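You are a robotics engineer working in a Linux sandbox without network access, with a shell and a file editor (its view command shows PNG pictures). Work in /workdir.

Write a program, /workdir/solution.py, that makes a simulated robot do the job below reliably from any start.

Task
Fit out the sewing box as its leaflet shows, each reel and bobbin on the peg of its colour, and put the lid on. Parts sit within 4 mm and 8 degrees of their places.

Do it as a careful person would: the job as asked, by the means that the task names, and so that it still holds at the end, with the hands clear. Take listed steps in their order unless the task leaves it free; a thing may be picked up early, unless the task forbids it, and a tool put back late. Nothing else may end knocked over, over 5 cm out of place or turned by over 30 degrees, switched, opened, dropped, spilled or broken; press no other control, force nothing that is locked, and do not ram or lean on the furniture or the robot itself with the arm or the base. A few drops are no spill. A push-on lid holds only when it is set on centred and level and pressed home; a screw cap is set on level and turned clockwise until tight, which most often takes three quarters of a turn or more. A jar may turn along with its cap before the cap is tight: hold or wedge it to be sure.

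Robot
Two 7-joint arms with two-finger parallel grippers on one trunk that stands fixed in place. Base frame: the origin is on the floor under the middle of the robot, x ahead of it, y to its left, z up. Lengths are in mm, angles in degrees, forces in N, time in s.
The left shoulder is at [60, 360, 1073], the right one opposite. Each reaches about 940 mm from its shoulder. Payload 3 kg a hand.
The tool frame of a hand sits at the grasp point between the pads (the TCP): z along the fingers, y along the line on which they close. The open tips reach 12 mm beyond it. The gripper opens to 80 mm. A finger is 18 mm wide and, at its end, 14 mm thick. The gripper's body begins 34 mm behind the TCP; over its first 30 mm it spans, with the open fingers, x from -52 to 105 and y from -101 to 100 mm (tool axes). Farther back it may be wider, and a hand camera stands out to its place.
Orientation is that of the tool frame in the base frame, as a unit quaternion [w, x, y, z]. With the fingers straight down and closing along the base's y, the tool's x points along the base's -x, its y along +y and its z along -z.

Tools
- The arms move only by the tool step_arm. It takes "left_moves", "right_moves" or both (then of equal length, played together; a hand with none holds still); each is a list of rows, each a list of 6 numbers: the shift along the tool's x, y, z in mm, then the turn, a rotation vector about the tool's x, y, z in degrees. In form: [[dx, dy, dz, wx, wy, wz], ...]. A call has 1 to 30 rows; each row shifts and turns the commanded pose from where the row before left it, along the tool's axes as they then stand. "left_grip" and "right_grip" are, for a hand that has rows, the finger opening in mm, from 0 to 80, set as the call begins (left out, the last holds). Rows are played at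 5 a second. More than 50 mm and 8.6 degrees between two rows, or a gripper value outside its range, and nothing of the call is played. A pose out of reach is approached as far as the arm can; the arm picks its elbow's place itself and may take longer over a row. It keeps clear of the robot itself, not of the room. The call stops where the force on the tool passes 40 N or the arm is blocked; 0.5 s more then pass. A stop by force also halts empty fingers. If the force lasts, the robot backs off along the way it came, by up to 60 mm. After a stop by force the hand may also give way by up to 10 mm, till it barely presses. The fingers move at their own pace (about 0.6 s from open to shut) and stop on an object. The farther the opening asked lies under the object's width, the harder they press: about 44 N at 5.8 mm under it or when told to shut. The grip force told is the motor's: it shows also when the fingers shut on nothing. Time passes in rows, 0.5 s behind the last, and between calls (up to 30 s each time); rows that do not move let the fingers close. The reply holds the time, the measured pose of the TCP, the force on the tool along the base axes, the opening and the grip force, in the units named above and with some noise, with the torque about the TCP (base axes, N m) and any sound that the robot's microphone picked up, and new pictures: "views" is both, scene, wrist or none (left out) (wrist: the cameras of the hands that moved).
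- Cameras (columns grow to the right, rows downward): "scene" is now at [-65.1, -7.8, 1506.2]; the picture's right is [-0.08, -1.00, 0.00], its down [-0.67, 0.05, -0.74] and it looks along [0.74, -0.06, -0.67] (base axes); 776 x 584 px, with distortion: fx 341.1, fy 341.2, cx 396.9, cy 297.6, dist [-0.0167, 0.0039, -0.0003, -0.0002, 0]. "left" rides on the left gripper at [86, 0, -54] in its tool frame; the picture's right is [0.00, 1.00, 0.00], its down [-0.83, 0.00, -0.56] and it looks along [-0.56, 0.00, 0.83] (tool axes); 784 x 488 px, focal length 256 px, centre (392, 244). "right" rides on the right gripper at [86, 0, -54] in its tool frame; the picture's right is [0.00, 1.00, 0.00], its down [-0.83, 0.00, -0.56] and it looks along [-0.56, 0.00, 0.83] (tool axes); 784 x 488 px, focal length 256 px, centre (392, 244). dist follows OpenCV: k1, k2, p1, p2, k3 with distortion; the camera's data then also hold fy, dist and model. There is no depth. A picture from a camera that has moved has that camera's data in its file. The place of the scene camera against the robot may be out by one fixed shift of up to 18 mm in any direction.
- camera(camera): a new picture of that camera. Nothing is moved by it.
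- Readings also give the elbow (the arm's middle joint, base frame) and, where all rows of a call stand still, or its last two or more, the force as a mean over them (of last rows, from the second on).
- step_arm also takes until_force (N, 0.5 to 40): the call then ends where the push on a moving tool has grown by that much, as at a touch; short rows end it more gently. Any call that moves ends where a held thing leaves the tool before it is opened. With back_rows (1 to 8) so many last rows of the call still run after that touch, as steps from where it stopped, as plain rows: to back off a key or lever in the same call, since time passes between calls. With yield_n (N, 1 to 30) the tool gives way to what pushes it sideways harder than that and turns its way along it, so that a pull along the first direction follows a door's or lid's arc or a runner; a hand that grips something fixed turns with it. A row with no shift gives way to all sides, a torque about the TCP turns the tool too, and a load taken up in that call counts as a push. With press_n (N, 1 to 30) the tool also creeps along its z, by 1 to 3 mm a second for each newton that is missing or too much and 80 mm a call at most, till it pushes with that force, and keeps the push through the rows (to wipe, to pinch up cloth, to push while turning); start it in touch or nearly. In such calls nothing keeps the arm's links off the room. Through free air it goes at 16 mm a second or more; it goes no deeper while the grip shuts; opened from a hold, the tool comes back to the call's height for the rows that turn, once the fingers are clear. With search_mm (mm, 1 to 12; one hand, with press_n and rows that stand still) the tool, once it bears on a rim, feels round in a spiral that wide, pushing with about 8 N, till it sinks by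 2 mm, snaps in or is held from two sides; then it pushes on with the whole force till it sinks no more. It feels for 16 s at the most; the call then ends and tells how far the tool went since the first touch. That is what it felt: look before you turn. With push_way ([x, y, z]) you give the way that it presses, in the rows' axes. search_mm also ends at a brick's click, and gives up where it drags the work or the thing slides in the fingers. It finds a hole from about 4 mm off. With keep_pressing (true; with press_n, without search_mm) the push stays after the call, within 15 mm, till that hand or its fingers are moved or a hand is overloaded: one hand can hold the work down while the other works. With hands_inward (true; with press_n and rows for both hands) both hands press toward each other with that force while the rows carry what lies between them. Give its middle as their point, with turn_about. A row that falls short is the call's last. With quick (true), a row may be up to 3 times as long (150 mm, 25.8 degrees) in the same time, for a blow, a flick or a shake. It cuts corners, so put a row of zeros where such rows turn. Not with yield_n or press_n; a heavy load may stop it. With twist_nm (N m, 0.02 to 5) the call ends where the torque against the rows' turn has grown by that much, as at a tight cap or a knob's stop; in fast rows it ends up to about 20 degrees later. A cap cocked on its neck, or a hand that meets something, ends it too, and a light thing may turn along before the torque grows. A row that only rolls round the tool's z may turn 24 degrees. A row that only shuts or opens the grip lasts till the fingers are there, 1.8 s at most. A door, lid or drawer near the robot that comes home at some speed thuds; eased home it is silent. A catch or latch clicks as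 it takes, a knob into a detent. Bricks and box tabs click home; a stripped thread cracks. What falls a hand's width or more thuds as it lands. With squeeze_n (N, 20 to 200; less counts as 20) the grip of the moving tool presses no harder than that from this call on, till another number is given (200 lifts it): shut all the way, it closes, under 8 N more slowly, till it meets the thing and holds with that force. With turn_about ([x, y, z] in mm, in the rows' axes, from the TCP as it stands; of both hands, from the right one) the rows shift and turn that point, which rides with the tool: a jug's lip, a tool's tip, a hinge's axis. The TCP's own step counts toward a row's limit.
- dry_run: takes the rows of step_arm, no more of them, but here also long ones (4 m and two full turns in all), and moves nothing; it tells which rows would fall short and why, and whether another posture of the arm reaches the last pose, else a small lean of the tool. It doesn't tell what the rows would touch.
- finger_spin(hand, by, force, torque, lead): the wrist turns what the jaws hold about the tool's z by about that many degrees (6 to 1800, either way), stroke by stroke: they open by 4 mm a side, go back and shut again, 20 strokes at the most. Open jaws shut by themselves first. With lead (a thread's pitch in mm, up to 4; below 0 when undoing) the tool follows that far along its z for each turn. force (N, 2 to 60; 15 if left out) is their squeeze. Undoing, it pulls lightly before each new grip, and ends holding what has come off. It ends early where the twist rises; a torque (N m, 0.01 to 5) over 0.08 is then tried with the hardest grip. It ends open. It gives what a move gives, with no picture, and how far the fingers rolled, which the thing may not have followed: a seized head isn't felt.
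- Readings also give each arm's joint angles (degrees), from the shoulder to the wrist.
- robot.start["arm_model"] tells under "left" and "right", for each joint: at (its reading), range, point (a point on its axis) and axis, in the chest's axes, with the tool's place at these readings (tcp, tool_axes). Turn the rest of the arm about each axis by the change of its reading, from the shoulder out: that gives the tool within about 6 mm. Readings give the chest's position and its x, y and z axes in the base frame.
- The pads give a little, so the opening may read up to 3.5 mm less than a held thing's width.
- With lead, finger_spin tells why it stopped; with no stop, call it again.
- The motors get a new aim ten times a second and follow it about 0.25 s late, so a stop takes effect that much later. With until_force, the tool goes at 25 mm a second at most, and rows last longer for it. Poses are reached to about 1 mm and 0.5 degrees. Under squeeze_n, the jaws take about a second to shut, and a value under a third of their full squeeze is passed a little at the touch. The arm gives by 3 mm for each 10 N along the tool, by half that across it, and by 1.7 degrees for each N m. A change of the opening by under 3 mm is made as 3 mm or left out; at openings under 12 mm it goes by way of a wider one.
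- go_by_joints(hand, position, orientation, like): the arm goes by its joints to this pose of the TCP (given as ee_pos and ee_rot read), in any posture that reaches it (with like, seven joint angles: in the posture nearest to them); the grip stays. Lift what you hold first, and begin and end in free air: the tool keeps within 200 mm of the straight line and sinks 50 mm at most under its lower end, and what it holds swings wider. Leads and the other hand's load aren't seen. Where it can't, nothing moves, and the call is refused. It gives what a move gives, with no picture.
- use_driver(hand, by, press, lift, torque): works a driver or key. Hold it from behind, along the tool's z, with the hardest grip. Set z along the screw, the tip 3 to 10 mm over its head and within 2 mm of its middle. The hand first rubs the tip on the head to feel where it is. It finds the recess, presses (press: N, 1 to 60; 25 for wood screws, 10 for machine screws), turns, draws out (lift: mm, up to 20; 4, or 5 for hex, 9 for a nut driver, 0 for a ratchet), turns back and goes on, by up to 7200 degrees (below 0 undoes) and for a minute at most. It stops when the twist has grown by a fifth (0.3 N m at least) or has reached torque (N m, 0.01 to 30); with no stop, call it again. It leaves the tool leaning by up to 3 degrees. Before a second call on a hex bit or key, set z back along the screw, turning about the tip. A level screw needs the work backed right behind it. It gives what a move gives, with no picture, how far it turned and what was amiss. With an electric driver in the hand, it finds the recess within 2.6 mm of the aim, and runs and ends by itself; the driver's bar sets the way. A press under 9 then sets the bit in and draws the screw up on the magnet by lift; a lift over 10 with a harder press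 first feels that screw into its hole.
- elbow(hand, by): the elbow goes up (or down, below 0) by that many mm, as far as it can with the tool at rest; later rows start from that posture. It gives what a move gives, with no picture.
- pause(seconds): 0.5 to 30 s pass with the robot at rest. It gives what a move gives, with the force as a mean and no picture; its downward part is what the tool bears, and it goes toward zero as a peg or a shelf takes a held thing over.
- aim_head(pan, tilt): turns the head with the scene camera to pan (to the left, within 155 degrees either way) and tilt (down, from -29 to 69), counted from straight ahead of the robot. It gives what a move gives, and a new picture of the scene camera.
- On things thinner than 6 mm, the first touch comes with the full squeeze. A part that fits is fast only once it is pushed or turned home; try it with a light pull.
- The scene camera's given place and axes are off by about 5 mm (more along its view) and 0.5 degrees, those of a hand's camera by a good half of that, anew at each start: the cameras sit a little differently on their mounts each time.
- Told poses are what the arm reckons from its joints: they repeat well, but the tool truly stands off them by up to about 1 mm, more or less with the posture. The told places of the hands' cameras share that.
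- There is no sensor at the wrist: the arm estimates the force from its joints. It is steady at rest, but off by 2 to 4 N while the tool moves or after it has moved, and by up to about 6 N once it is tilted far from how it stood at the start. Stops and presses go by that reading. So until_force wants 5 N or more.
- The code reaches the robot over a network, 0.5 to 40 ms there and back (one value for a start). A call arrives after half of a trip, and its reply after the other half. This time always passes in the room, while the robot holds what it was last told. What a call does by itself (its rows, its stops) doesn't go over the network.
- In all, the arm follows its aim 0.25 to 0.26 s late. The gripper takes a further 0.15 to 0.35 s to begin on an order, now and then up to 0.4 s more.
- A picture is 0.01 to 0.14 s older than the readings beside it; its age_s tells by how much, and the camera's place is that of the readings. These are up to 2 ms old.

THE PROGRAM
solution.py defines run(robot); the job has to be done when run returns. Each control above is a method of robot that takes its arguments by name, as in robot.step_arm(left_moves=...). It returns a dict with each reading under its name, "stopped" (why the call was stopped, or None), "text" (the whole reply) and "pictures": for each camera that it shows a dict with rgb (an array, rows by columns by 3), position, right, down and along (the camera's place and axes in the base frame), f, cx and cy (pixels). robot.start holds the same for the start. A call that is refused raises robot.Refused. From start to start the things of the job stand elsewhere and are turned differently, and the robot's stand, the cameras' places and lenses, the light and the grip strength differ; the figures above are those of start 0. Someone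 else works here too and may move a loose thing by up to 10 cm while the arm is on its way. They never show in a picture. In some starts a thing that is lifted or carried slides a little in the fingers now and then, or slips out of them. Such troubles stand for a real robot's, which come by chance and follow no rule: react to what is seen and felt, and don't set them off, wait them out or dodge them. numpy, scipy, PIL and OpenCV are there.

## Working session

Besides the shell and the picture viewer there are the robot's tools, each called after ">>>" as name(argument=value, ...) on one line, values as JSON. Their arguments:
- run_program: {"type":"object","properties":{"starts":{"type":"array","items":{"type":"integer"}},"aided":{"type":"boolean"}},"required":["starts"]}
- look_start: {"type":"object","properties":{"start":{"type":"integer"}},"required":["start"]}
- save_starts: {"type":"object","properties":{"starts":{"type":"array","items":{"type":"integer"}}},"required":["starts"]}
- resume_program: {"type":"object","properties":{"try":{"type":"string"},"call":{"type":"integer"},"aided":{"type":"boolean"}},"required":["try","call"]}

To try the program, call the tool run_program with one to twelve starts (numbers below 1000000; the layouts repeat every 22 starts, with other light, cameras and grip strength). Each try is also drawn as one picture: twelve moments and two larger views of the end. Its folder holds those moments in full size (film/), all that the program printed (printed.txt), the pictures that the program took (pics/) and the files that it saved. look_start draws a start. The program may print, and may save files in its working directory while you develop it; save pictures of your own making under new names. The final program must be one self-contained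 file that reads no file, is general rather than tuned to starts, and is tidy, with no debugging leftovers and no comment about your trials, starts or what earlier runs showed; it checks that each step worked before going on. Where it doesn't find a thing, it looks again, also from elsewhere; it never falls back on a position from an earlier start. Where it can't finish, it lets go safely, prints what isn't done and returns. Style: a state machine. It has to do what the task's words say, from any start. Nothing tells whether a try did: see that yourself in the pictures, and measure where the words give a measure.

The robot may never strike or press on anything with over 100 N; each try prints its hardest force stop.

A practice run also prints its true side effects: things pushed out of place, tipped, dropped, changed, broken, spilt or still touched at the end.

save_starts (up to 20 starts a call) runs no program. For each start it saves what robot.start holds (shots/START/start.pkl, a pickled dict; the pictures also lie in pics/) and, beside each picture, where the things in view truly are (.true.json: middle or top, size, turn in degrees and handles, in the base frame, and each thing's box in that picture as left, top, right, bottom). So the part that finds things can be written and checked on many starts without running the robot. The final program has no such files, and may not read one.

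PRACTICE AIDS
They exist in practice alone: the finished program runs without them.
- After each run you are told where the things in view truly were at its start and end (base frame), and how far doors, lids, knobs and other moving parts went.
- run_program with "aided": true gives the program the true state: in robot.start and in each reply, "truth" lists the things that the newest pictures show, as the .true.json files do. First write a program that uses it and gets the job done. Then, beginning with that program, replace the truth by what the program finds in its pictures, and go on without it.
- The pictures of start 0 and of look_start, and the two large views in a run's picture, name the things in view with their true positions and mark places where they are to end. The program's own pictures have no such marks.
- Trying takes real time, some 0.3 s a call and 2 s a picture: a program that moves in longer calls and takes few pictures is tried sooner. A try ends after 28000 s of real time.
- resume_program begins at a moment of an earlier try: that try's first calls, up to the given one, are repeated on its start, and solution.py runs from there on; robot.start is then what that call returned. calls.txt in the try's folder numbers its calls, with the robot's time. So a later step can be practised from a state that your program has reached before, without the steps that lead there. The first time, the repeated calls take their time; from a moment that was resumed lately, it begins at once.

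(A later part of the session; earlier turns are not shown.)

```bash
cd /workdir && wc -l src/*.py && cat tmp/build.sh && cat src/p7_job.py
```

```text
   20 src/p0_head.py
  116 src/p1_geometry.py
  182 src/p2_models.py
  190 src/p3_vision.py
  301 src/p4_finding.py
  169 src/p5_arm.py
  205 src/p6_planning.py
  613 src/p7_job.py
 1796 total
#!/bin/bash
cd /workdir; cat src/p[0-9]_*.py > tmp/sol.py; cat tmp/sol.py tmp/devtail.py > tmp/soldev.py
[ "$1" = dev ] && sed "s/^_CFG = {}/_CFG = dict($2)/" tmp/soldev.py > solution.py
[ "$1" = final ] && cp tmp/sol.py solution.py
python -m py_compile tmp/soldev.py


# ---------------------------------------------------------------- the job

TABLE_GUESS = 740.0
SURVEY = ((645, 280, 965, 0), (765, 330, 925, 0), (700, 340, 925, -45), (703, 68, 925, -15))
SECOND_SURVEY = ((620, 130, 940, 30), (760, 180, 900, -10), (680, 450, 920, 15), (560, 200, 900, -20))
CLOSE_SURVEY = ((-20, 70, -25), (40, 0, 0), (-20, -70, 25))
SEARCH_ORDER = ('box', 'lid', 'rack', 'holder', 'button tin', 'tape measure', 'pincushion', 'needle case',
                *(colour + ' reel' for colour in PEGS), 'thimble', *(colour + ' bobbin' for colour in PEGS))
SEEN = 0.42           # the share of its outline that shows a thing to be where it is expected
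FOUND = 0.56          # how well a thing has to be seen where it is not expected
SEATED = 3.3          # how far a part may be from its place
CENTRED = 2.1         # how far a loose part may be from it without being moved again
LEVELS = (FLOOR, FLOOR + BOARD, WALL_TOP, LIP_TOP)
DRAW_LIMIT = 42.0     # how far the box may be drawn toward the robot
NUDGES = ((0, 0), (1, 0), (-1, 0), (0, 1), (0, -1))
TRIES = 10


class Slipped(Exception):
    """The part has left the fingers."""


class Job:
    """The state machine: each state is a method that gives the next state."""

    def __init__(self, robot):
        self.arms = [Arm(robot, 'left'), Arm(robot, 'right')]
        self.models = {name: Thing(name, solids) for name, solids in catalogue().items()}
        self.steps = leaflet()
        self.things, self.fitted, self.lifted, self.tries = {}, [], set(), collections.Counter()
        self.table, self.ground = TABLE_GUESS, np.full(MAP, TABLE_GUESS + 80, np.float32)
        self.box_start = self.extent = None
        self.arm = self.part = self.step = self.plan = self.receiver = self.seat = None
        self.hold = self.sight = self.held_shape = self.offered = None
        self.levels = []

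    # ------------------------------------------------------------ what is where

    def others(self, *things):
        names = [thing.name for thing in things]
        return [thing for name, thing in self.things.items() if name not in names]

    def assembly(self):
        return [self.things[name] for name in ('box', *self.fitted)]

    def next_step(self):
        return next((name for name in self.steps if name not in self.fitted), None)

    def due(self, part):
        """Tells whether the part can have got to its place."""
        return part.name == self.next_step() and part.name in self.lifted

    def seat_of(self, part):
        step = self.steps[part.name]
        return self.things[step.receiver].pose @ step.seat

    def map_ground(self):
        corners = np.vstack([thing.corners() for thing in self.others()])
        self.extent = corners if self.extent is None else np.vstack([self.extent, corners])
        self.ground = ground_map(self.extent, self.table)

    def room_to_draw(self):
        """How far the box can still be drawn toward the robot, and the thing that it then comes up to."""
        box, loose = self.things['box'], self.others(*self.assembly())
        left = int(DRAW_LIMIT - norm((box.place - self.box_start)[:2]))
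        for distance in range(left):
            points = apply(pose(-distance - 1) @ box.pose, box.skin)
            points = points[points[:, 0] < points[:, 0].min() + 15]
            for thing in loose:
                if gap(points, [thing]) < 6:
                    return distance, thing
        return max(left, 0), None

    def plan_fitting(self, part):
        step = self.steps[part.name]
        return plan_move(part, step, self.seat_of(part), step.fall, self.others(part), self.arms, self.ground)

    def plan_taking(self, part, giver):
        """How the other hand can take the part from the giver's and fit it."""
        takers = [arm for arm in self.arms if arm.side != giver.name]
        return plan_move(part, self.steps[part.name], self.seat_of(part), 0, self.others(part, giver) + [giver],
                         takers, self.ground)

    def spots_for(self, part, turn, yaw, count):
        """Free places in front of the box for the part, turned over and round by these angles."""
        drawn_box = self.things['box'].at(self.things['box'].pose.copy())
        drawn_box.pose[0, 3] = self.box_start[0] - DRAW_LIMIT
        spots = free_spots(part, pose(yaw=yaw) @ part.rest(turn, self.table), self.others(part) + [drawn_box],
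                           self.ground, apply(drawn_box.pose, (-130, 0, 0)))
        return list(itertools.islice(spots, count))

    def moves(self, part, step, goals):
        plans = (plan_move(part, step, goal, 0, self.others(part), self.arms, self.ground) for goal in goals)
        return ((part, step, plan) for plan in plans if plan)

    def set_asides(self, part):
        return self.moves(part, self.steps[part.name], self.spots_for(part, 0, yaw_of(part.pose), 4))

    def turnovers(self, part):
        """The moves in which one hand holds a flat divider up on its edge for the other, the best first."""
        end, moves = min(part.size[1] / 2 - 9, 40), []
        for arm, heading, offset in itertools.product(self.arms, ALONG, (end, -end)):
            step = edge_grip(part, (heading,), (offset,))
            plan = plan_move(part, step, part.pose, 0, self.others(part), [arm], self.ground)
            if plan:
                offer = max(arm.offers, key=lambda tool: (tool @ inverse(plan.hold))[2, 2])
                plan.goal = offer @ inverse(plan.hold)
                taking = self.plan_taking(part.at(plan.goal), Thing(arm.side, hand_solids(22), offer))
                if taking:
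                    moves.append((plan.cost + taking.cost, (part, step, plan)))
        return [move for _, move in sorted(moves, key=first)]

    def relays(self, part):
        """Moves to places on the table from where the part is nearer to being fitted: upright, else on its side."""
        step = self.steps[part.name]
        if part.name in SLOTS and not part.upright:
            turn, end = -90 * np.sign(part.pose[2, 0]), int(min(part.size[1] / 2 - 9, 70))
            spots = (spot for yaw in (0, 180, 90, -90) for spot in self.spots_for(part, turn, yaw, 2))
            yield from self.turnovers(part)
            yield from self.moves(part, edge_grip(part, ALONG, tuple(range(-end, end + 1, 7))),
                                  (spot for spot in spots if self.turnovers(part.at(spot))))
            return
        spots = self.spots_for(part, 0, yaw_of(part.pose), 4)
        yield from self.moves(part, step, (spot for spot in spots if self.plan_fitting(part.at(spot))))
        if not part.upright:
            spots = (spot for yaw in range(0, 360, 45) for spot in self.spots_for(part, 90, yaw, 2))
            upright = self.spots_for(part, 0, 0, 1)
            yield from self.moves(part, step, (spot for spot in spots if any(self.moves(part.at(spot), step, upright))
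                                               or self.plan_fitting(part.at(spot))))

    def remedies(self, part):
        """Moves that may help where no one grip takes the part to its place, each as thing, step and plan."""
        step, seat, blocker = self.steps[part.name], self.seat_of(part), self.room_to_draw()[1]
        loose = [thing for thing in self.others(part, *self.assembly())
                 if thing.name in self.steps and not self.tries[thing.name, part.name]]
        if step.loose and part.upright and norm(part.pose[:3, 3] - seat[:3, 3]) < 20:
            turn = yaw_of(seat @ inverse(part.pose)) * (step.symmetry == 360)
            goal = screw([*(seat - part.pose)[:2, 3], 0, 0, 0, turn], part.pose[:3, 3]) @ part.pose
            yield from self.moves(part, fingertips(part), [goal])
        if part.name in SLOTS and part.upright and blocker in loose:
            yield from self.set_asides(blocker)
        yield from self.relays(part)
        if part.upright and blocker in loose:
            yield from self.set_asides(blocker)
        yield from self.moves(part, fingertips(part), roomier(part, self.others(part), self.ground))
        for thing in sorted(loose, key=lambda thing: norm(thing.place - part.place)):
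            if norm(thing.place - part.place) < 120 and thing.name not in SLOTS:
                yield from self.set_asides(thing)

    # ------------------------------------------------------------ moving

    def holding(self):
        return 0.6 * self.step.width - 1 < self.arm.opening < self.step.width + 4

    def mind_part(self):
        if self.hold is not None:
            self.part.pose = self.arm.pose @ inverse(self.hold)
            if not self.holding():
                raise Slipped

    def move(self, *poses, **options):
        """Tells whether nothing stopped the arm."""
        free = self.arm.follow(poses, **options)
        self.mind_part()
        return free

    def use(self, arm):
        """Sends the arm last used home, if another is to work or if its shoulder has wound up."""
        if self.arm and (self.arm is not arm or max(abs(self.arm.joints[0]), abs(self.arm.joints[2])) > 100):
            self.travel(self.arm.home, 80)
            self.arm.swing(self.arm.home)
        self.arm = arm

    def travel(self, goal, opening=None):
        """Goes up, over whatever stands in the way, and down to the goal."""
        arm = self.arm
        path, points = arm.path(goal), hand_skin(round(max(arm.opening, opening or 0)))
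        if self.hold is None:
            heights = relief(self.others(), np.maximum(self.ground, self.table + 40), 15) + 15
        else:
            heights = relief(self.others(self.part), self.ground, 15) + 10
            points = np.vstack([points, apply(inverse(self.hold), thinned(self.part.skin, 5))])
        levels = ndimage.maximum_filter1d(path[:, 2, 3] + rise_needed(heights, path, points), 5)
        levels = np.minimum(np.maximum.accumulate(levels), np.maximum.accumulate(levels[::-1])[::-1])
        path[:, 2, 3] = np.maximum(path[:, 2, 3], levels)
        if not ((path[0, 2, 3] < arm.pose[2, 3] + 1 or self.move(path[0], stride=15))
                and self.move(*path[1:], opening=opening)
                and (path[-1, 2, 3] < goal[2, 3] + 1 or self.move(goal, until_force=12))):
            raise Hindered

    def tool_at(self, x, y, z, roll=0, pitch=0):
        """The tool pose that holds the part this far from where it is to go, in the receiver's axes."""
        base, seat = (self.receiver.pose, self.seat) if self.receiver else (np.eye(4), self.plan.goal)
        return base @ screw([x, y, z, roll, pitch, 0], seat[:3, 3]) @ seat @ self.hold

    def entry(self):
        return self.step.entry if self.receiver else 8.0

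    # ------------------------------------------------------------ looking

    def look(self):
        view = self.arm.look()
        self.mind_part()
        return view

    def look_around(self, arm, viewpoints):
        self.use(arm)
        views = []
        for x, y, z, yaw in viewpoints:
            self.travel(arm.drawn_in(tool_pose((x, y * arm.sign, z), yaw * arm.sign, 0)), 80)
            views.append(self.look())
        return views

    def place(self, thing, at):
        """Takes note of where a thing is, and with a part of the box of all that is in it."""
        change = at @ inverse(thing.pose)
        for moved in self.assembly() if thing in self.assembly() else [thing]:
            moved.pose = change @ moved.pose

    def locate(self, thing, views, shift, rise=0.0):
        """Corrects where a thing is, looking wider if it matches poorly. Tells whether it is seen."""
        drift = self.things['box'].pose[2, 3] - self.table if thing in self.assembly() else 0
        near, far = (thing.at(raised(thing.pose, -drift)) for _ in range(2))
        best = (fit(near, views, self.others(), thing.freedoms(shift, rise)), near)
        if best[0] < 0.65:
            best = max(best, (fit(far, views, self.others(), thing.freedoms(5, rise)) - 0.08, far), key=first)
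        seen = best[0] > SEEN and presence(best[1], views, self.others()) > 0.4
        if seen:
            self.place(thing, best[1].pose)
        if seen and thing.name == 'box':
            self.levels.append(thing.pose[2, 3])
            self.table = np.median(self.levels)
        return seen

    def locate_box(self, thing, views):
        """Locates the box or the rack in it, however far the box has been moved. Tells whether it is seen."""
        box = self.things['box']
        if self.locate(thing, views, 2, 1) or presence(thing, views, self.others()) > 0.6:
            return True
        score, at = search(box, views, self.others(*self.assembly()), self.table)
        if score > FOUND:
            self.place(box, at @ pose(yaw=180 * (abs(yaw_of(inverse(at) @ box.pose)) > 90)))
        return score > FOUND

    def sits(self, part, views):
        """Tells whether the part is seen at its place. The lid hides the box, but is only down if it is on."""
        step = self.steps[part.name]
        if not step.press:
            self.locate(self.things[step.receiver], views, 1, 1)
        trial = part.at(self.seat_of(part))
        seated = trial.place
        support = fit(trial, views, self.others(), part.freedoms(1.5, 1.5, min(120 / part.size.max(), 2)))
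        if support < 0.35 or presence(trial, views, self.others()) < 0.58:
            return False
        if step.press:
            return trial.pose[2, 3] < self.table + step.seat[2, 3] + 1.9
        if step.loose and self.tries[part.name] < 3 and norm((trial.place - seated)[:2]) > CENTRED:
            return False
        return norm(trial.place - seated) < SEATED and lean_of(trial.pose) < 6

    def enter(self, name, at, views):
        """Takes note of a thing that has been found."""
        known = self.things.get(name)
        thing = self.things[name] = self.models[name].at(at)
        near = nearest_views(views, thing.place)
        if name == 'box':
            fit(thing, near, [], thing.freedoms(2, 4))
            self.table = thing.pose[2, 3]
        elif name == 'lid' and abs(yaw_of(at)) > 90:
            thing.pose = at @ pose(yaw=180)
        elif name == 'tape measure':
            thing.pose = at @ pose(yaw=yaw_of(inverse(at) @ known.pose) if known else 0)
            thing.pose = thing.pose @ pose(yaw=tab_heading(thing, near))
        elif name == 'holder':
            thing.solids = holder_solids(False)
            for divider, x in SLOTS.items():
                self.things[divider] = self.models[divider].at(at @ pose(x, 0, SLOT_FLOOR))
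< truncated lines 295-322 >
...nd(self, view, start, scale=1.0):
        """Fits the held part to the view, beginning at this pose. Gives the share of its outline that is seen,
        and its pose in the tool frame."""
        tool, across, trial = self.arm.pose, self.arm.pose[:3, 1], self.held_shape.at(start)
        along, spin = np.cross(across, (0, 0, 1)), 0.0 if trial.round and trial.upright else 0.5
        freedoms = np.array([(0, 0, 1.5, 0, 0, 0), (*0.4 * along, 0, 0, 0), (*0.3 * across, 0, 0, 0),
                             (0, 0, 0, *1.5 * across), (0, 0, 0, *0.4 * along), (0, 0, 0, 0, 0, spin)])
        return fit(trial, [view], self.others(), scale * freedoms, 1.5, tool[:3, 3]), inverse(tool) @ trial.pose

    def follow_slide(self, view):
        """Takes note of how the part has moved between the fingers, if it clearly has."""
        tool, (support, before) = self.arm.pose, self.sight
        unmoved = self.sight_in_hand(view, tool @ before, 0.05)[0]
        if unmoved < 0.85 * support:
            swing = min(1500 / norm(self.part.corners() - tool[:3, 3]).max(), 20)
            slides = [screw([0, 0, -sink, *angle * tool[:3, 1]], tool[:3, 3])
                      for sink in (0, 4, 8) for angle in np.linspace(-swing, swing, 7)]
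            best = max((self.sight_in_hand(view, slide @ tool @ before) for slide in slides), key=first)
            if best[0] > max(unmoved + 0.15, 0.6 * support):
                self.hold, self.sight = self.hold @ before @ inverse(best[1]), best
                self.mind_part()

    # ------------------------------------------------------------ states

    def survey(self):
        for self.arm in self.arms:
            self.arm.swing(self.arm.home)
            self.travel(self.arm.home, 80)
        self.arm, views = None, []
        for arm in self.arms:
            views += self.look_around(arm, SURVEY)
            arm.calibrate(views[-len(SURVEY):])
        missing = self.find_all(views)
        if missing:
            for arm in self.arms[::-1]:
                views += self.look_around(arm, SECOND_SURVEY)
            missing = self.find_all(views)
        if missing:
            return self.give_up(f'not found: {", ".join(missing)}')
        self.box_start = self.things['box'].place
        self.map_ground()
        return self.choose

    def choose(self):
        name = self.next_step()
        if name is None:
            return self.finish
        all_upright = all(thing.upright for thing in self.others())
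        if 'thimble' not in self.fitted and all_upright and self.tries['draw'] < 5 and self.room_to_draw()[0] >= 6:
            return self.draw_box
        self.tries[name] += 1
        if self.tries[name] > TRIES:
            return self.give_up(f'the {name} would not go in')
        self.part, self.step = self.things[name], self.steps[name]
        self.receiver, self.plan = self.things[self.step.receiver], self.plan_fitting(self.part)
        return self.approach if self.plan else self.make_way

    def make_way(self):
        """No one grip takes the part to its place: first moves it, or what is in its way."""
        wanted = self.part
        for self.part, self.step, self.plan in self.remedies(wanted):
            self.tries[self.part.name, wanted.name] += 1
            self.receiver = None
            return self.approach
        return self.give_up(f'no grip takes the {wanted.name} to its place')

    def draw_box(self):
        """Hooks the fingers behind the front wall and draws the box closer, so that the hands reach all of it."""
        self.tries['draw'] += 1
        box, distance, points = self.things['box'], self.room_to_draw()[0], hand_skin(30)
        hooks = np.array([tool_pose((-45, 0, LIP_TOP + 5), yaw, tilt) for yaw in (0, 180) for tilt in range(-20, 21, 5)])
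        costs = np.abs(angles_of(hooks)[1]) / 5
        for things, shift in ((self.others(), 0), (self.others(*self.assembly()), distance + 10)):
            reliefs = {margin: relief(things, self.ground, margin) for margin in MARGINS}
            costs = costs + rate_poses(pose(-shift) @ box.pose @ hooks, self.arms, reliefs, points)[0]
        if np.isinf(costs.min()):
            return self.choose
        arm, k = np.unravel_index(costs.argmin(), costs.shape)
        fingers = apply(hooks[k], points)
        play = fingers[fingers[:, 2] < LIP_TOP, 0].min() + INSIDE[0]
        self.use(self.arms[arm])
        self.travel(raised(box.pose @ hooks[k], 70), 30)
        view = self.look()
        if not self.locate(box, [view], 2, 1):
            self.locate_box(box, [view])
        elif self.move(box.pose @ hooks[k], until_force=8):
            start = self.arm.pose
            self.move(pose(-distance - play) @ start, stride=4, until_force=20)
            for thing in self.assembly():
                thing.pose = pose(min(self.arm.pose[0, 3] - start[0, 3] + play, 0)) @ thing.pose
            self.move(pose(4) @ self.arm.pose)
        self.move(raised(self.arm.pose, 80))
        self.locate(box, [self.look()], 3, 1)
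        return self.choose

    def approach(self):
        """Comes down on the part, and looks twice on the way."""
        part, hold = self.part, self.plan.hold
        part.pose = self.plan.start
        self.use(self.plan.arm)
        self.travel(raised(part.pose @ hold, 80), self.plan.opening)
        views = [self.look()]
        if not self.locate(part, views, 3):
            return self.back_off
        above = np.clip(part.corners()[:, 2].max() + 16 - (part.pose @ hold)[2, 3], 10, 35)
        if not self.move(raised(part.pose @ hold, above), until_force=10):
            return self.back_off
        views.append(self.look())
        if presence(part, views[1:], self.others()) < 0.4 or not self.locate(part, views, 1, 1):
            return self.back_off
        self.move(raised(part.pose @ hold, above - 3))
        self.move(part.pose @ hold, stride=3, until_force=8)
        if norm(self.arm.pose[:3, 3] - (part.pose @ hold)[:3, 3]) > 3:
            return self.back_off
        return self.grasp if self.step.width else self.drag

    def drag(self):
        """Presses on the part and draws it along."""
        arm, part, goal = self.arm, self.part, self.plan.goal
        self.move(raised(arm.pose, -10), stride=1, until_force=5)
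        self.move(*[arm.aim] * 8, goal @ inverse(self.plan.start) @ arm.aim, stride=1.5, press_n=5)
        arm.aim = arm.pose.copy()
        self.move(raised(arm.pose, 20), stride=4)
        self.move(raised(arm.pose, 60), opening=80)
        part.pose = goal
        return self.check

    def back_off(self):
        self.hold = None
        self.move(raised(self.arm.pose, 60), stride=10)
        return self.lay_down if self.offered else self.search_again

    def grasp(self):
        part, arm = self.part, self.arm
        arm.grip(0, squeeze_n=20 if self.step.soft else 200)
        if not self.holding():
            arm.grip(self.plan.opening)
            return self.back_off
        if self.offered:
            giver = self.offered.arm
            giver.grip(40)
            giver.follow([giver.pose @ pose(z=-110)], stride=15)
            giver.withdraw()
            self.offered = None
            del self.things[giver.side]
        view, across = self.look(), arm.pose[:3, 1]
        part.pose = pose(*across * (across @ (arm.pose[:3, 3] - (part.pose @ self.plan.hold)[:3, 3]))) @ part.pose
        self.held_shape = part.squashed((arm.opening + 1) / self.step.width) if self.step.soft else part
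        fit(self.held_shape, [view], self.others(), [(*0.4 * across, 0, 0, 0), *part.freedoms(0.3)], 1, arm.pose[:3, 3])
        self.plan.start = part.pose = self.held_shape.pose
        self.hold, self.sight = inverse(part.pose) @ arm.pose, self.sight_in_hand(view, part.pose)
        self.lifted.add(part.name)
        self.seat = inverse(self.receiver.pose) @ self.plan.goal if self.receiver else None
        return self.offer if self.plan.goal[2, 3] > self.table + 150 else self.carry

    def offer(self):
        """Holds a divider that lay flat up on its edge, for the other hand to take."""
        arm, part = self.arm, self.part
        self.move(raised(arm.pose, 15), stride=4)
        self.move(raised(arm.pose, self.plan.goal[2, 3] - arm.pose[2, 3]))
        there = arm.reach_out(self.plan.goal @ self.plan.hold)
        self.mind_part()
        self.things[arm.side] = arm.hand(arm.side)
        self.offered, self.plan = self.plan, self.plan_taking(part, self.things[arm.side]) if there else None
        self.hold, self.step, self.receiver = None, self.steps[part.name], self.things['box']
        if not self.plan:
            return self.lay_down
        self.arm = self.plan.arm
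        return self.approach

    def lay_down(self):
        """The other hand could not take the divider: it goes back to where it lay."""
        self.plan, self.offered = self.offered, None
        self.use(self.plan.arm)
        del self.things[self.arm.side]
        self.arm.withdraw()
        self.part.pose = self.plan.start
        self.travel(raised(self.part.pose @ self.plan.hold, 3))
        self.arm.grip(self.plan.opening)
        return self.back_off

    def carry(self):
        self.move(raised(self.arm.pose, 15), stride=4)
        self.travel(self.tool_at(0, 0, self.entry() + 40))
        self.tries['insert'] = 0
        return self.align

    def align(self):
        """Looks from two heights, and brings the part just over its place."""
        self.move(self.tool_at(0, 0, self.entry() + 40), stride=10, until_force=10)
        views = [self.look()]
        self.follow_slide(views[0])
        if self.receiver and not self.locate_box(self.receiver, views):
            return self.put_back
        if norm((self.tool_at(0, 0, 0) - self.arm.pose)[:2, 3]) > 15:
            return self.carry
        self.move(self.tool_at(0, 0, self.entry() + 8), stride=10, until_force=10)
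        views.append(self.look())
        self.follow_slide(views[1])
        if self.receiver and not self.step.press:
            self.locate(self.receiver, views, 0.7, 1)
        return self.insert

    def insert(self):
        """Lowers the part by feel. Where it catches, aims again, each time a little to another side."""
        arm, entry, fall = self.arm, self.entry(), self.plan.fall
        nudge = pose(*apply(pose(yaw=angles_of(arm.pose)[0]), (*NUDGES[self.tries['insert']], 0)))
        lead = self.receiver and self.step.lead or ((0, 0, entry + 3), (0, 0, max(entry - 10, fall)))
        way = [nudge @ self.tool_at(*mark) for mark in (*lead, (0, 0, fall))]
        self.move(way[0])
        if self.move(*way[1:-1], stride=1.3, until_force=8):
            self.move(way[-1], stride=2.5, until_force=8)
        self.tries['insert'] += 1
        shortfall = arm.pose[2, 3] - way[-1][2, 3]
        if shortfall < 2.4 + 0.4 * self.tries['insert'] or not self.receiver and self.tries['insert'] > 2:
            return self.release
        self.move(raised(arm.pose, way[0][2, 3] + 5 - arm.pose[2, 3]), stride=3)
        return self.align if self.tries['insert'] < len(NUDGES) else self.put_back

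    def put_back(self):
        """The part will not go in as it is held: takes it back to where it stood, for a new grip."""
        self.receiver, self.plan.goal, self.plan.fall = None, self.plan.start, 0.0
        return self.carry

    def release(self):
        arm = self.arm
        if self.receiver and self.step.press:
            self.move(raised(arm.pose, -9), stride=1.2, until_force=self.step.press)
            self.move(raised(arm.pose, 0.5))
        self.part.pose = self.tool_at(0, 0, 0) @ inverse(self.hold)
        self.hold = None
        arm.grip(self.plan.opening)
        self.move(raised(arm.pose, 30), stride=5)
        self.move(raised(arm.pose, 45), opening=80)
        return self.check

    def check(self):
        views = [self.look()]
        if norm(self.part.place - self.part.at(self.seat_of(self.part)).place) < 20:
            return self.accept if self.sits(self.part, views) else self.search_again
        return self.choose if self.locate(self.part, views, 2) else self.search_again

    def accept(self):
        self.part.pose = self.seat_of(self.part)
        self.fitted.append(self.part.name)
        return self.choose

    def search_again(self):
        """The part is not where it was thought to be: looks around there, then all over the table."""
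        part, spot = self.part, self.part.place
        arm = self.arms[int(spot[1] < 0)] if abs(spot[1]) > 100 else self.arm
        x, y = np.clip(spot[0], 600, 750), spot[1] * arm.sign
        views = self.look_around(arm, [(x + dx, y + dy, 900, yaw) for dx, dy, yaw in CLOSE_SURVEY])
        for thing in self.others(part, *self.assembly()[1:]):
            if norm(thing.place - spot) < 130 and not self.locate(thing, nearest_views(views, thing.place), 2):
                if thing.name in self.steps:
                    self.find_again(thing.name, views)
        for viewpoints in (SURVEY, SECOND_SURVEY, None):
            if self.due(part) and self.sits(part, nearest_views(views, self.seat_of(part)[:3, 3])):
                return self.accept
            if self.find_again(part.name, views):
                self.map_ground()
                return self.choose
            for arm in self.arms if viewpoints else ():
                views += self.look_around(arm, viewpoints)
        return self.give_up(f'not found: {part.name}')

    def retreat(self):
        """Something unforeseen has stopped the arm: lifts the hand clear, and begins the step anew."""
        self.tries['retreat'] += 1
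        if self.tries['retreat'] > 4 or self.extent is None:
            return self.give_up('the arm is hindered')
        self.move(raised(self.arm.pose, 50), stride=10)
        if self.offered:
            return self.lay_down
        return self.choose if self.hold is None else self.put_back

    def give_up(self, reason):
        print(f'Stopped, {reason}. Not done: {", ".join(name for name in self.steps if name not in self.fitted)}.')
        return self.finish

    def finish(self):
        """Sets down whatever is still held, and takes the hand away."""
        arm = self.arm
        if self.hold is not None:
            self.hold = None
            with contextlib.suppress(Hindered):
                self.move(raised(arm.pose, self.table + 12 - arm.pose[2, 3]), stride=5, until_force=6)
            arm.grip(self.plan.opening)
            self.move(raised(arm.pose, 60), stride=10)
        self.travel(arm.home, 80)

    def advance(self, state):
        """Runs a state and gives the next one, which is a recovery if the state is cut short."""
        try:
            return state()
        except Slipped:
            return self.back_off
        except (Hindered, self.arms[0].robot.Refused):
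            return None if state == self.finish else self.retreat


def run(robot):
    job = Job(robot)
    state = job.survey
    while state:
        state = job.advance(state)
```

```bash
cd /workdir && cat src/p6_planning.py
```

```text
# ---------------------------------------------------------------- choosing grips

ANYHOW, ALONG = tuple(range(0, 360, 10)), (90, -90)


@dataclasses.dataclass
class Step:
    """A step of the leaflet: where the part belongs and how it may be held."""
    receiver: str
    seat: np.ndarray          # the part's pose on the receiver
    entry: float              # how far over its seat the part meets the receiver
    fall: float               # how far over its seat it may be let go
    width: float              # between the fingers
    heights: tuple            # of the grip over the part's foot, the best first
    symmetry: int = 10        # the least turn that leaves the part as it was
    headings: tuple = (0,)    # of the hand on the part
    offsets: tuple = (0,)     # of the grip along the part
    lead: tuple = ()          # the way in, as shifts and turns from the seat in the receiver's axes
    loose: bool = False       # nothing holds it in its place
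    soft: bool = False
    press: float = 0.0        # the force that sends it home
    lying: np.ndarray = None  # for a grip on the part just as it lies: its pose on the level at the origin

    def holds(self, part):
        """The tool poses in the part's frame, and what each costs. A toppled part may be taken from any side."""
        sides, heights, tilts = (0,), self.heights, range(-45, 31, 5)
        if not part.upright and self.lying is None:
            sides, tilts = (0, -4.5, 4.5, -7, 7, -9.5, 9.5), range(-180, 180, 5)
            if part.round:
                heights = sorted(np.arange(4, part.size[2] - 2, 4), key=lambda z: abs(z - 0.65 * part.size[2]))
        spots = list(itertools.product(sides, self.offsets, heights, self.headings))
        costs = [0.5 * abs(x) + 0.08 * abs(y) + 0.3 * abs(z - heights[0]) for x, y, z, _ in spots]
        frames = np.array([pose(0, y, z, yaw) @ pose(x) for x, y, z, yaw in spots])
        holds = frames[:, None] @ np.array([tool_pose((0, 0, 0), 0, tilt) for tilt in tilts])
        if self.lying is not None:
            holds = inverse(self.lying) @ holds
        return holds.reshape(-1, 4, 4), np.repeat(costs, len(tilts))

    def variants(self, T):
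        return np.array([T @ pose(yaw=yaw) for yaw in range(0, 360, self.symmetry)])


def leaflet():
    """The steps in their order. A close fit is led in with one end low and clear, then drawn up to that wall."""
    depth = LIP_TOP - FLOOR
    divider_lead = ((2, 0, 30), (2, 0, 24), (-0.7, 0, 24), (-0.7, 0, 7))
    rack_lead = ((-3, 2.5, 33, 1.5), (-3, 2.5, 26.5, 1.5), (0.6, -1.2, 26.5, 1.5), (0.6, -1.2, 20, 1.5), (0, 0, 16))
    lid_lead = ((3.5, 3.5, 11, -1, 1.7), (3.5, 3.5, 5.7, -1, 1.7), (-1.5, -1.5, 5.7, -1, 1.7), (-1, -1, 2))
    steps = {'long divider': Step('box', pose(CROSS_X, 0, FLOOR), depth, 0, 5, (22, 25), 180, ALONG,
                                  tuple(range(-90, 91, 15)))}
    for name, y in (('first short divider', GROOVE_Y), ('second short divider', -GROOVE_Y)):
        steps[name] = Step('box', pose(-19.7, y, FLOOR, 90), depth, 0, 5, (22, 25), 360, ALONG,
                           (-20, -10, 0, 10, 20), divider_lead)
    steps['rack'] = Step('box', pose(RACK_X, 0, FLOOR), depth, 0, 16, (53, 57), 360, ANYHOW, lead=rack_lead)
    for colour, y in PEGS.items():
        steps[colour + ' reel'] = Step('rack', pose(0, y, BOARD), 52, 28, 24, (28, 32, 36))
    for colour, y in PEGS.items():
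        steps[colour + ' bobbin'] = Step('rack', pose(0, y, BOARD + 36), 16, 7.5, 19.5, (14, 15.5, 17))
    steps['needle case'] = Step('rack', pose(0, -POST_Y, BOARD - SOCKET), SOCKET, 3.5, 16, (42, 47, 52))
    steps['thimble'] = Step('rack', pose(0, POST_Y, 28), 13, 9, 18, (15, 17, 19))
    steps['pincushion'] = Step('box', pose(-26.5, 77, FLOOR), depth, 20, 53, (28, 31), loose=True, soft=True)
    steps['tape measure'] = Step('box', pose(-26.5, 0, FLOOR), depth, 20, 52, (24, 21), 360, ANYHOW, loose=True)
    steps['button tin'] = Step('box', pose(-26.5, -77, FLOOR), depth, 20, 54, (29, 26), loose=True)
    steps['lid'] = Step('box', pose(0, 0, WALL_TOP), 5, 0, 23, (71, 74), 360, ANYHOW, lead=lid_lead, press=20)
    return steps


def edge_grip(divider, headings, offsets):
    """The way to take a divider that lies flat by its edges."""
    lying = divider.rest(-90 * np.sign(divider.pose[2, 0]), 0)
    return Step('', None, 0, 0, 22, (13.7, 14.7, 15.7), 360, headings, offsets, lying=lying)


def fingertips(part):
    """The way to set the fingertips on top of a part, to drag it along."""
    lying = pose(*-part.place[:2], -part.corners()[:, 2].max()) @ part.pose
    return Step('', None, 0, 0, 0, (16, 19), 360, ANYHOW, lying=lying)


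MAP = tuple(int(cells * CELL) for cells in CELLS)
MARGINS = {2: 9.0, 4: 2.5, 7: 0.0}      # room around the hand, and what it costs to have no more
SLACKS = (10, 5)                        # how much wider than a part the fingers open


@functools.cache
def hand_skin(opening):
    """Points on the hand in the tool frame, its body taken a little larger than it is."""
    points = np.vstack([solid.skin(4.0) for solid in hand_solids(opening)[:-1]])
    points[points[:, 2] < -30, 2] += 3
    return thinned(points, 3.0)


def paint(heights, corners, value):
    outline = cv2.convexHull(np.rint((corners[:, 1::-1] - CORNER[::-1]) * 16).astype(np.int32))
    cv2.fillConvexPoly(heights, outline, value, shift=4)


def ground_map(corners, table):
    """A map, in cells of 1 mm, of the height that the hand keeps to: the table among the job's things, higher
    around them, where other things may lie, and a steep bank behind them, where the leaflet stands."""
    outside = np.ones(MAP, np.uint8)
    paint(outside, corners, 0)
    bank = 2.5 * (cv2.distanceTransform(outside, cv2.DIST_L2, 5) - 32)
    behind = np.minimum.accumulate(outside, axis=0) == 0
    behind[:int(np.percentile(corners[:, 0], 90) - CORNER[0])] = False
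    return (table + 1.5 + np.clip(bank, 0, np.where(behind, 250, 30))).astype(np.float32)


def relief(things, ground, margin):
    """A map of the height that just clears the ground and all things within the margin."""
    heights = np.zeros_like(ground)
    hulls = [apply(thing.pose, solid.corners) for thing in things for solid in thing.solids]
    for corners in sorted(hulls, key=lambda corners: corners[:, 2].max()):
        paint(heights, corners, float(corners[:, 2].max() + 3.5))
    return np.maximum(ground, cv2.dilate(heights, cv2.getStructuringElement(cv2.MORPH_ELLIPSE, (2 * margin + 1,) * 2)))


def rise_needed(heights, tools, points):
    """How much higher than each of the tool poses the points ride clear of a relief."""
    rises, points = np.zeros(len(tools)), np.c_[points, np.ones(len(points))].T.astype(np.float32)
    for first in range(0, len(tools), 200):
        x, y, z = (pose(*-CORNER) @ tools[first:first + 200])[:, :3].astype(np.float32).transpose(1, 0, 2) @ points
        rises[first:first + 200] = (cv2.remap(heights, y, x, cv2.INTER_NEAREST, None, cv2.BORDER_REPLICATE) - z).max(1)
    return rises


def rate_poses(tools, arms, reliefs, points, fall=0.0):
    """For tool poses reached from above: the cost for each arm, and how far short of each the hand has to stop."""
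    flat = tools.reshape(-1, 4, 4)
    roll = np.abs(flat[:, 2, 1])
    strains = np.array([arm.strain(flat) for arm in arms]) + ((angles_of(flat)[1] + 8) / 31) ** 2 + 30 * roll
    costs, rises = np.full(len(flat), np.inf), np.zeros(len(flat))
    left = np.flatnonzero(np.isfinite(strains.min(0)) & (roll < 0.2) & (flat[:, 2, 2] < -0.33))
    left = left[rise_needed(reliefs[min(reliefs)], flat[left], points[::19]) <= fall]
    for margin, heights in reliefs.items():
        rise = np.maximum(rise_needed(heights, flat[left], points), 0)
        left, rise = left[rise <= fall], rise[rise <= fall]
        cost = MARGINS[margin] + 0.25 * rise
        better = cost < costs[left]
        costs[left[better]], rises[left[better]] = cost[better], rise[better]
    return (strains + costs).reshape(len(arms), *tools.shape[:-2]), rises.reshape(tools.shape[:-2])


@dataclasses.dataclass
class Plan:
    cost: float
    arm: Arm
    start: np.ndarray         # the part's pose now and where it is to go, each turned to suit the grip
    goal: np.ndarray
    hold: np.ndarray          # the tool's pose in the part's frame
    opening: int
    fall: float


def plan_move(part, step, goal, fall, others, arms, ground):
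    """The cheapest way to take the part and set it at the goal with a hand clear of all else, or None."""
    holds, hold_costs = step.holds(part)
    starts, goals = step.variants(part.pose), step.variants(goal)
    reliefs = {margin: relief(others, ground, margin) for margin in MARGINS}
    own = relief([part], ground, 0)
    around = {margin: np.maximum(heights, own) for margin, heights in reliefs.items()}
    for opening in (round(step.width + slack) for slack in SLACKS):
        pick_costs, _ = rate_poses(starts[:, None] @ holds, arms, around, hand_skin(opening))
        usable = np.flatnonzero(np.isfinite(pick_costs.min((0, 1))))
        place_costs, rises = rate_poses(goals[:, None] @ holds[usable], arms, reliefs, hand_skin(opening), fall)
        totals = pick_costs[..., usable].min(1) + place_costs.min(1) + hold_costs[usable]
        if np.isfinite(totals.min(initial=np.inf)):
            arm, k = np.unravel_index(totals.argmin(), totals.shape)
            start, end = pick_costs[arm, :, usable[k]].argmin(), place_costs[arm, :, k].argmin()
            return Plan(totals[arm, k], arms[arm], starts[start], goals[end], holds[usable[k]], opening, rises[end, k])
    return None


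def free_spots(part, rest, others, ground, wish):
    """Poses for the part, lying as the rest tells, on bare table: those with room and near the wished place first."""
    points = thinned(apply(rest, part.skin) * (1, 1, 0), 4.0) + (0, 0, ground.min())
    spots = np.array([pose(*(wish[:2] + way)) for way in itertools.product(range(-60, 121, 10), range(-250, 251, 10))])
    costs = np.full(len(spots), np.inf)
    edge = cv2.dilate(ground, np.ones((61, 61)))
    for margin, cost in ((6, 200), (15, 100), (35, 0)):
        costs[rise_needed(relief(others, edge, margin), spots, points) < 1] = cost
    costs += norm(spots[:, :2, 3] - wish[:2])
    while np.isfinite(costs.min()):
        spot = spots[costs.argmin()]
        yield spot @ rest
        costs[norm(spots[:, :2, 3] - spot[:2, 3]) < 40] = np.inf


def roomier(part, others, ground):
    """Poses to which the part can be dragged in a straight line to gain room, the best first."""
    points = thinned(apply(part.pose, part.skin) * (1, 1, 0), 2.0)
    free = relief(others, ground, 0) < part.corners()[:, 2].min() + 6
    room = cv2.distanceTransform(free.astype(np.uint8), cv2.DIST_L2, 5)
    drags = []
    for heading in range(0, 360, 15):
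        shifts = np.array([pose(*apply(pose(yaw=heading), (length, 0, 0))) for length in range(0, 61, 4)])
        rooms = np.minimum(-rise_needed(-room, shifts, points), 30)
        for count, (shift, before, after) in enumerate(zip(shifts[1:], rooms, rooms[1:])):
            if after < min(before, 3) or count > 2 and after == 0:
                break
            if after > rooms[0] + 3:
                drags.append((0.5 * count - after, shift @ part.pose))
    return [goal for _, goal in sorted(drags, key=first)[:5]]
```

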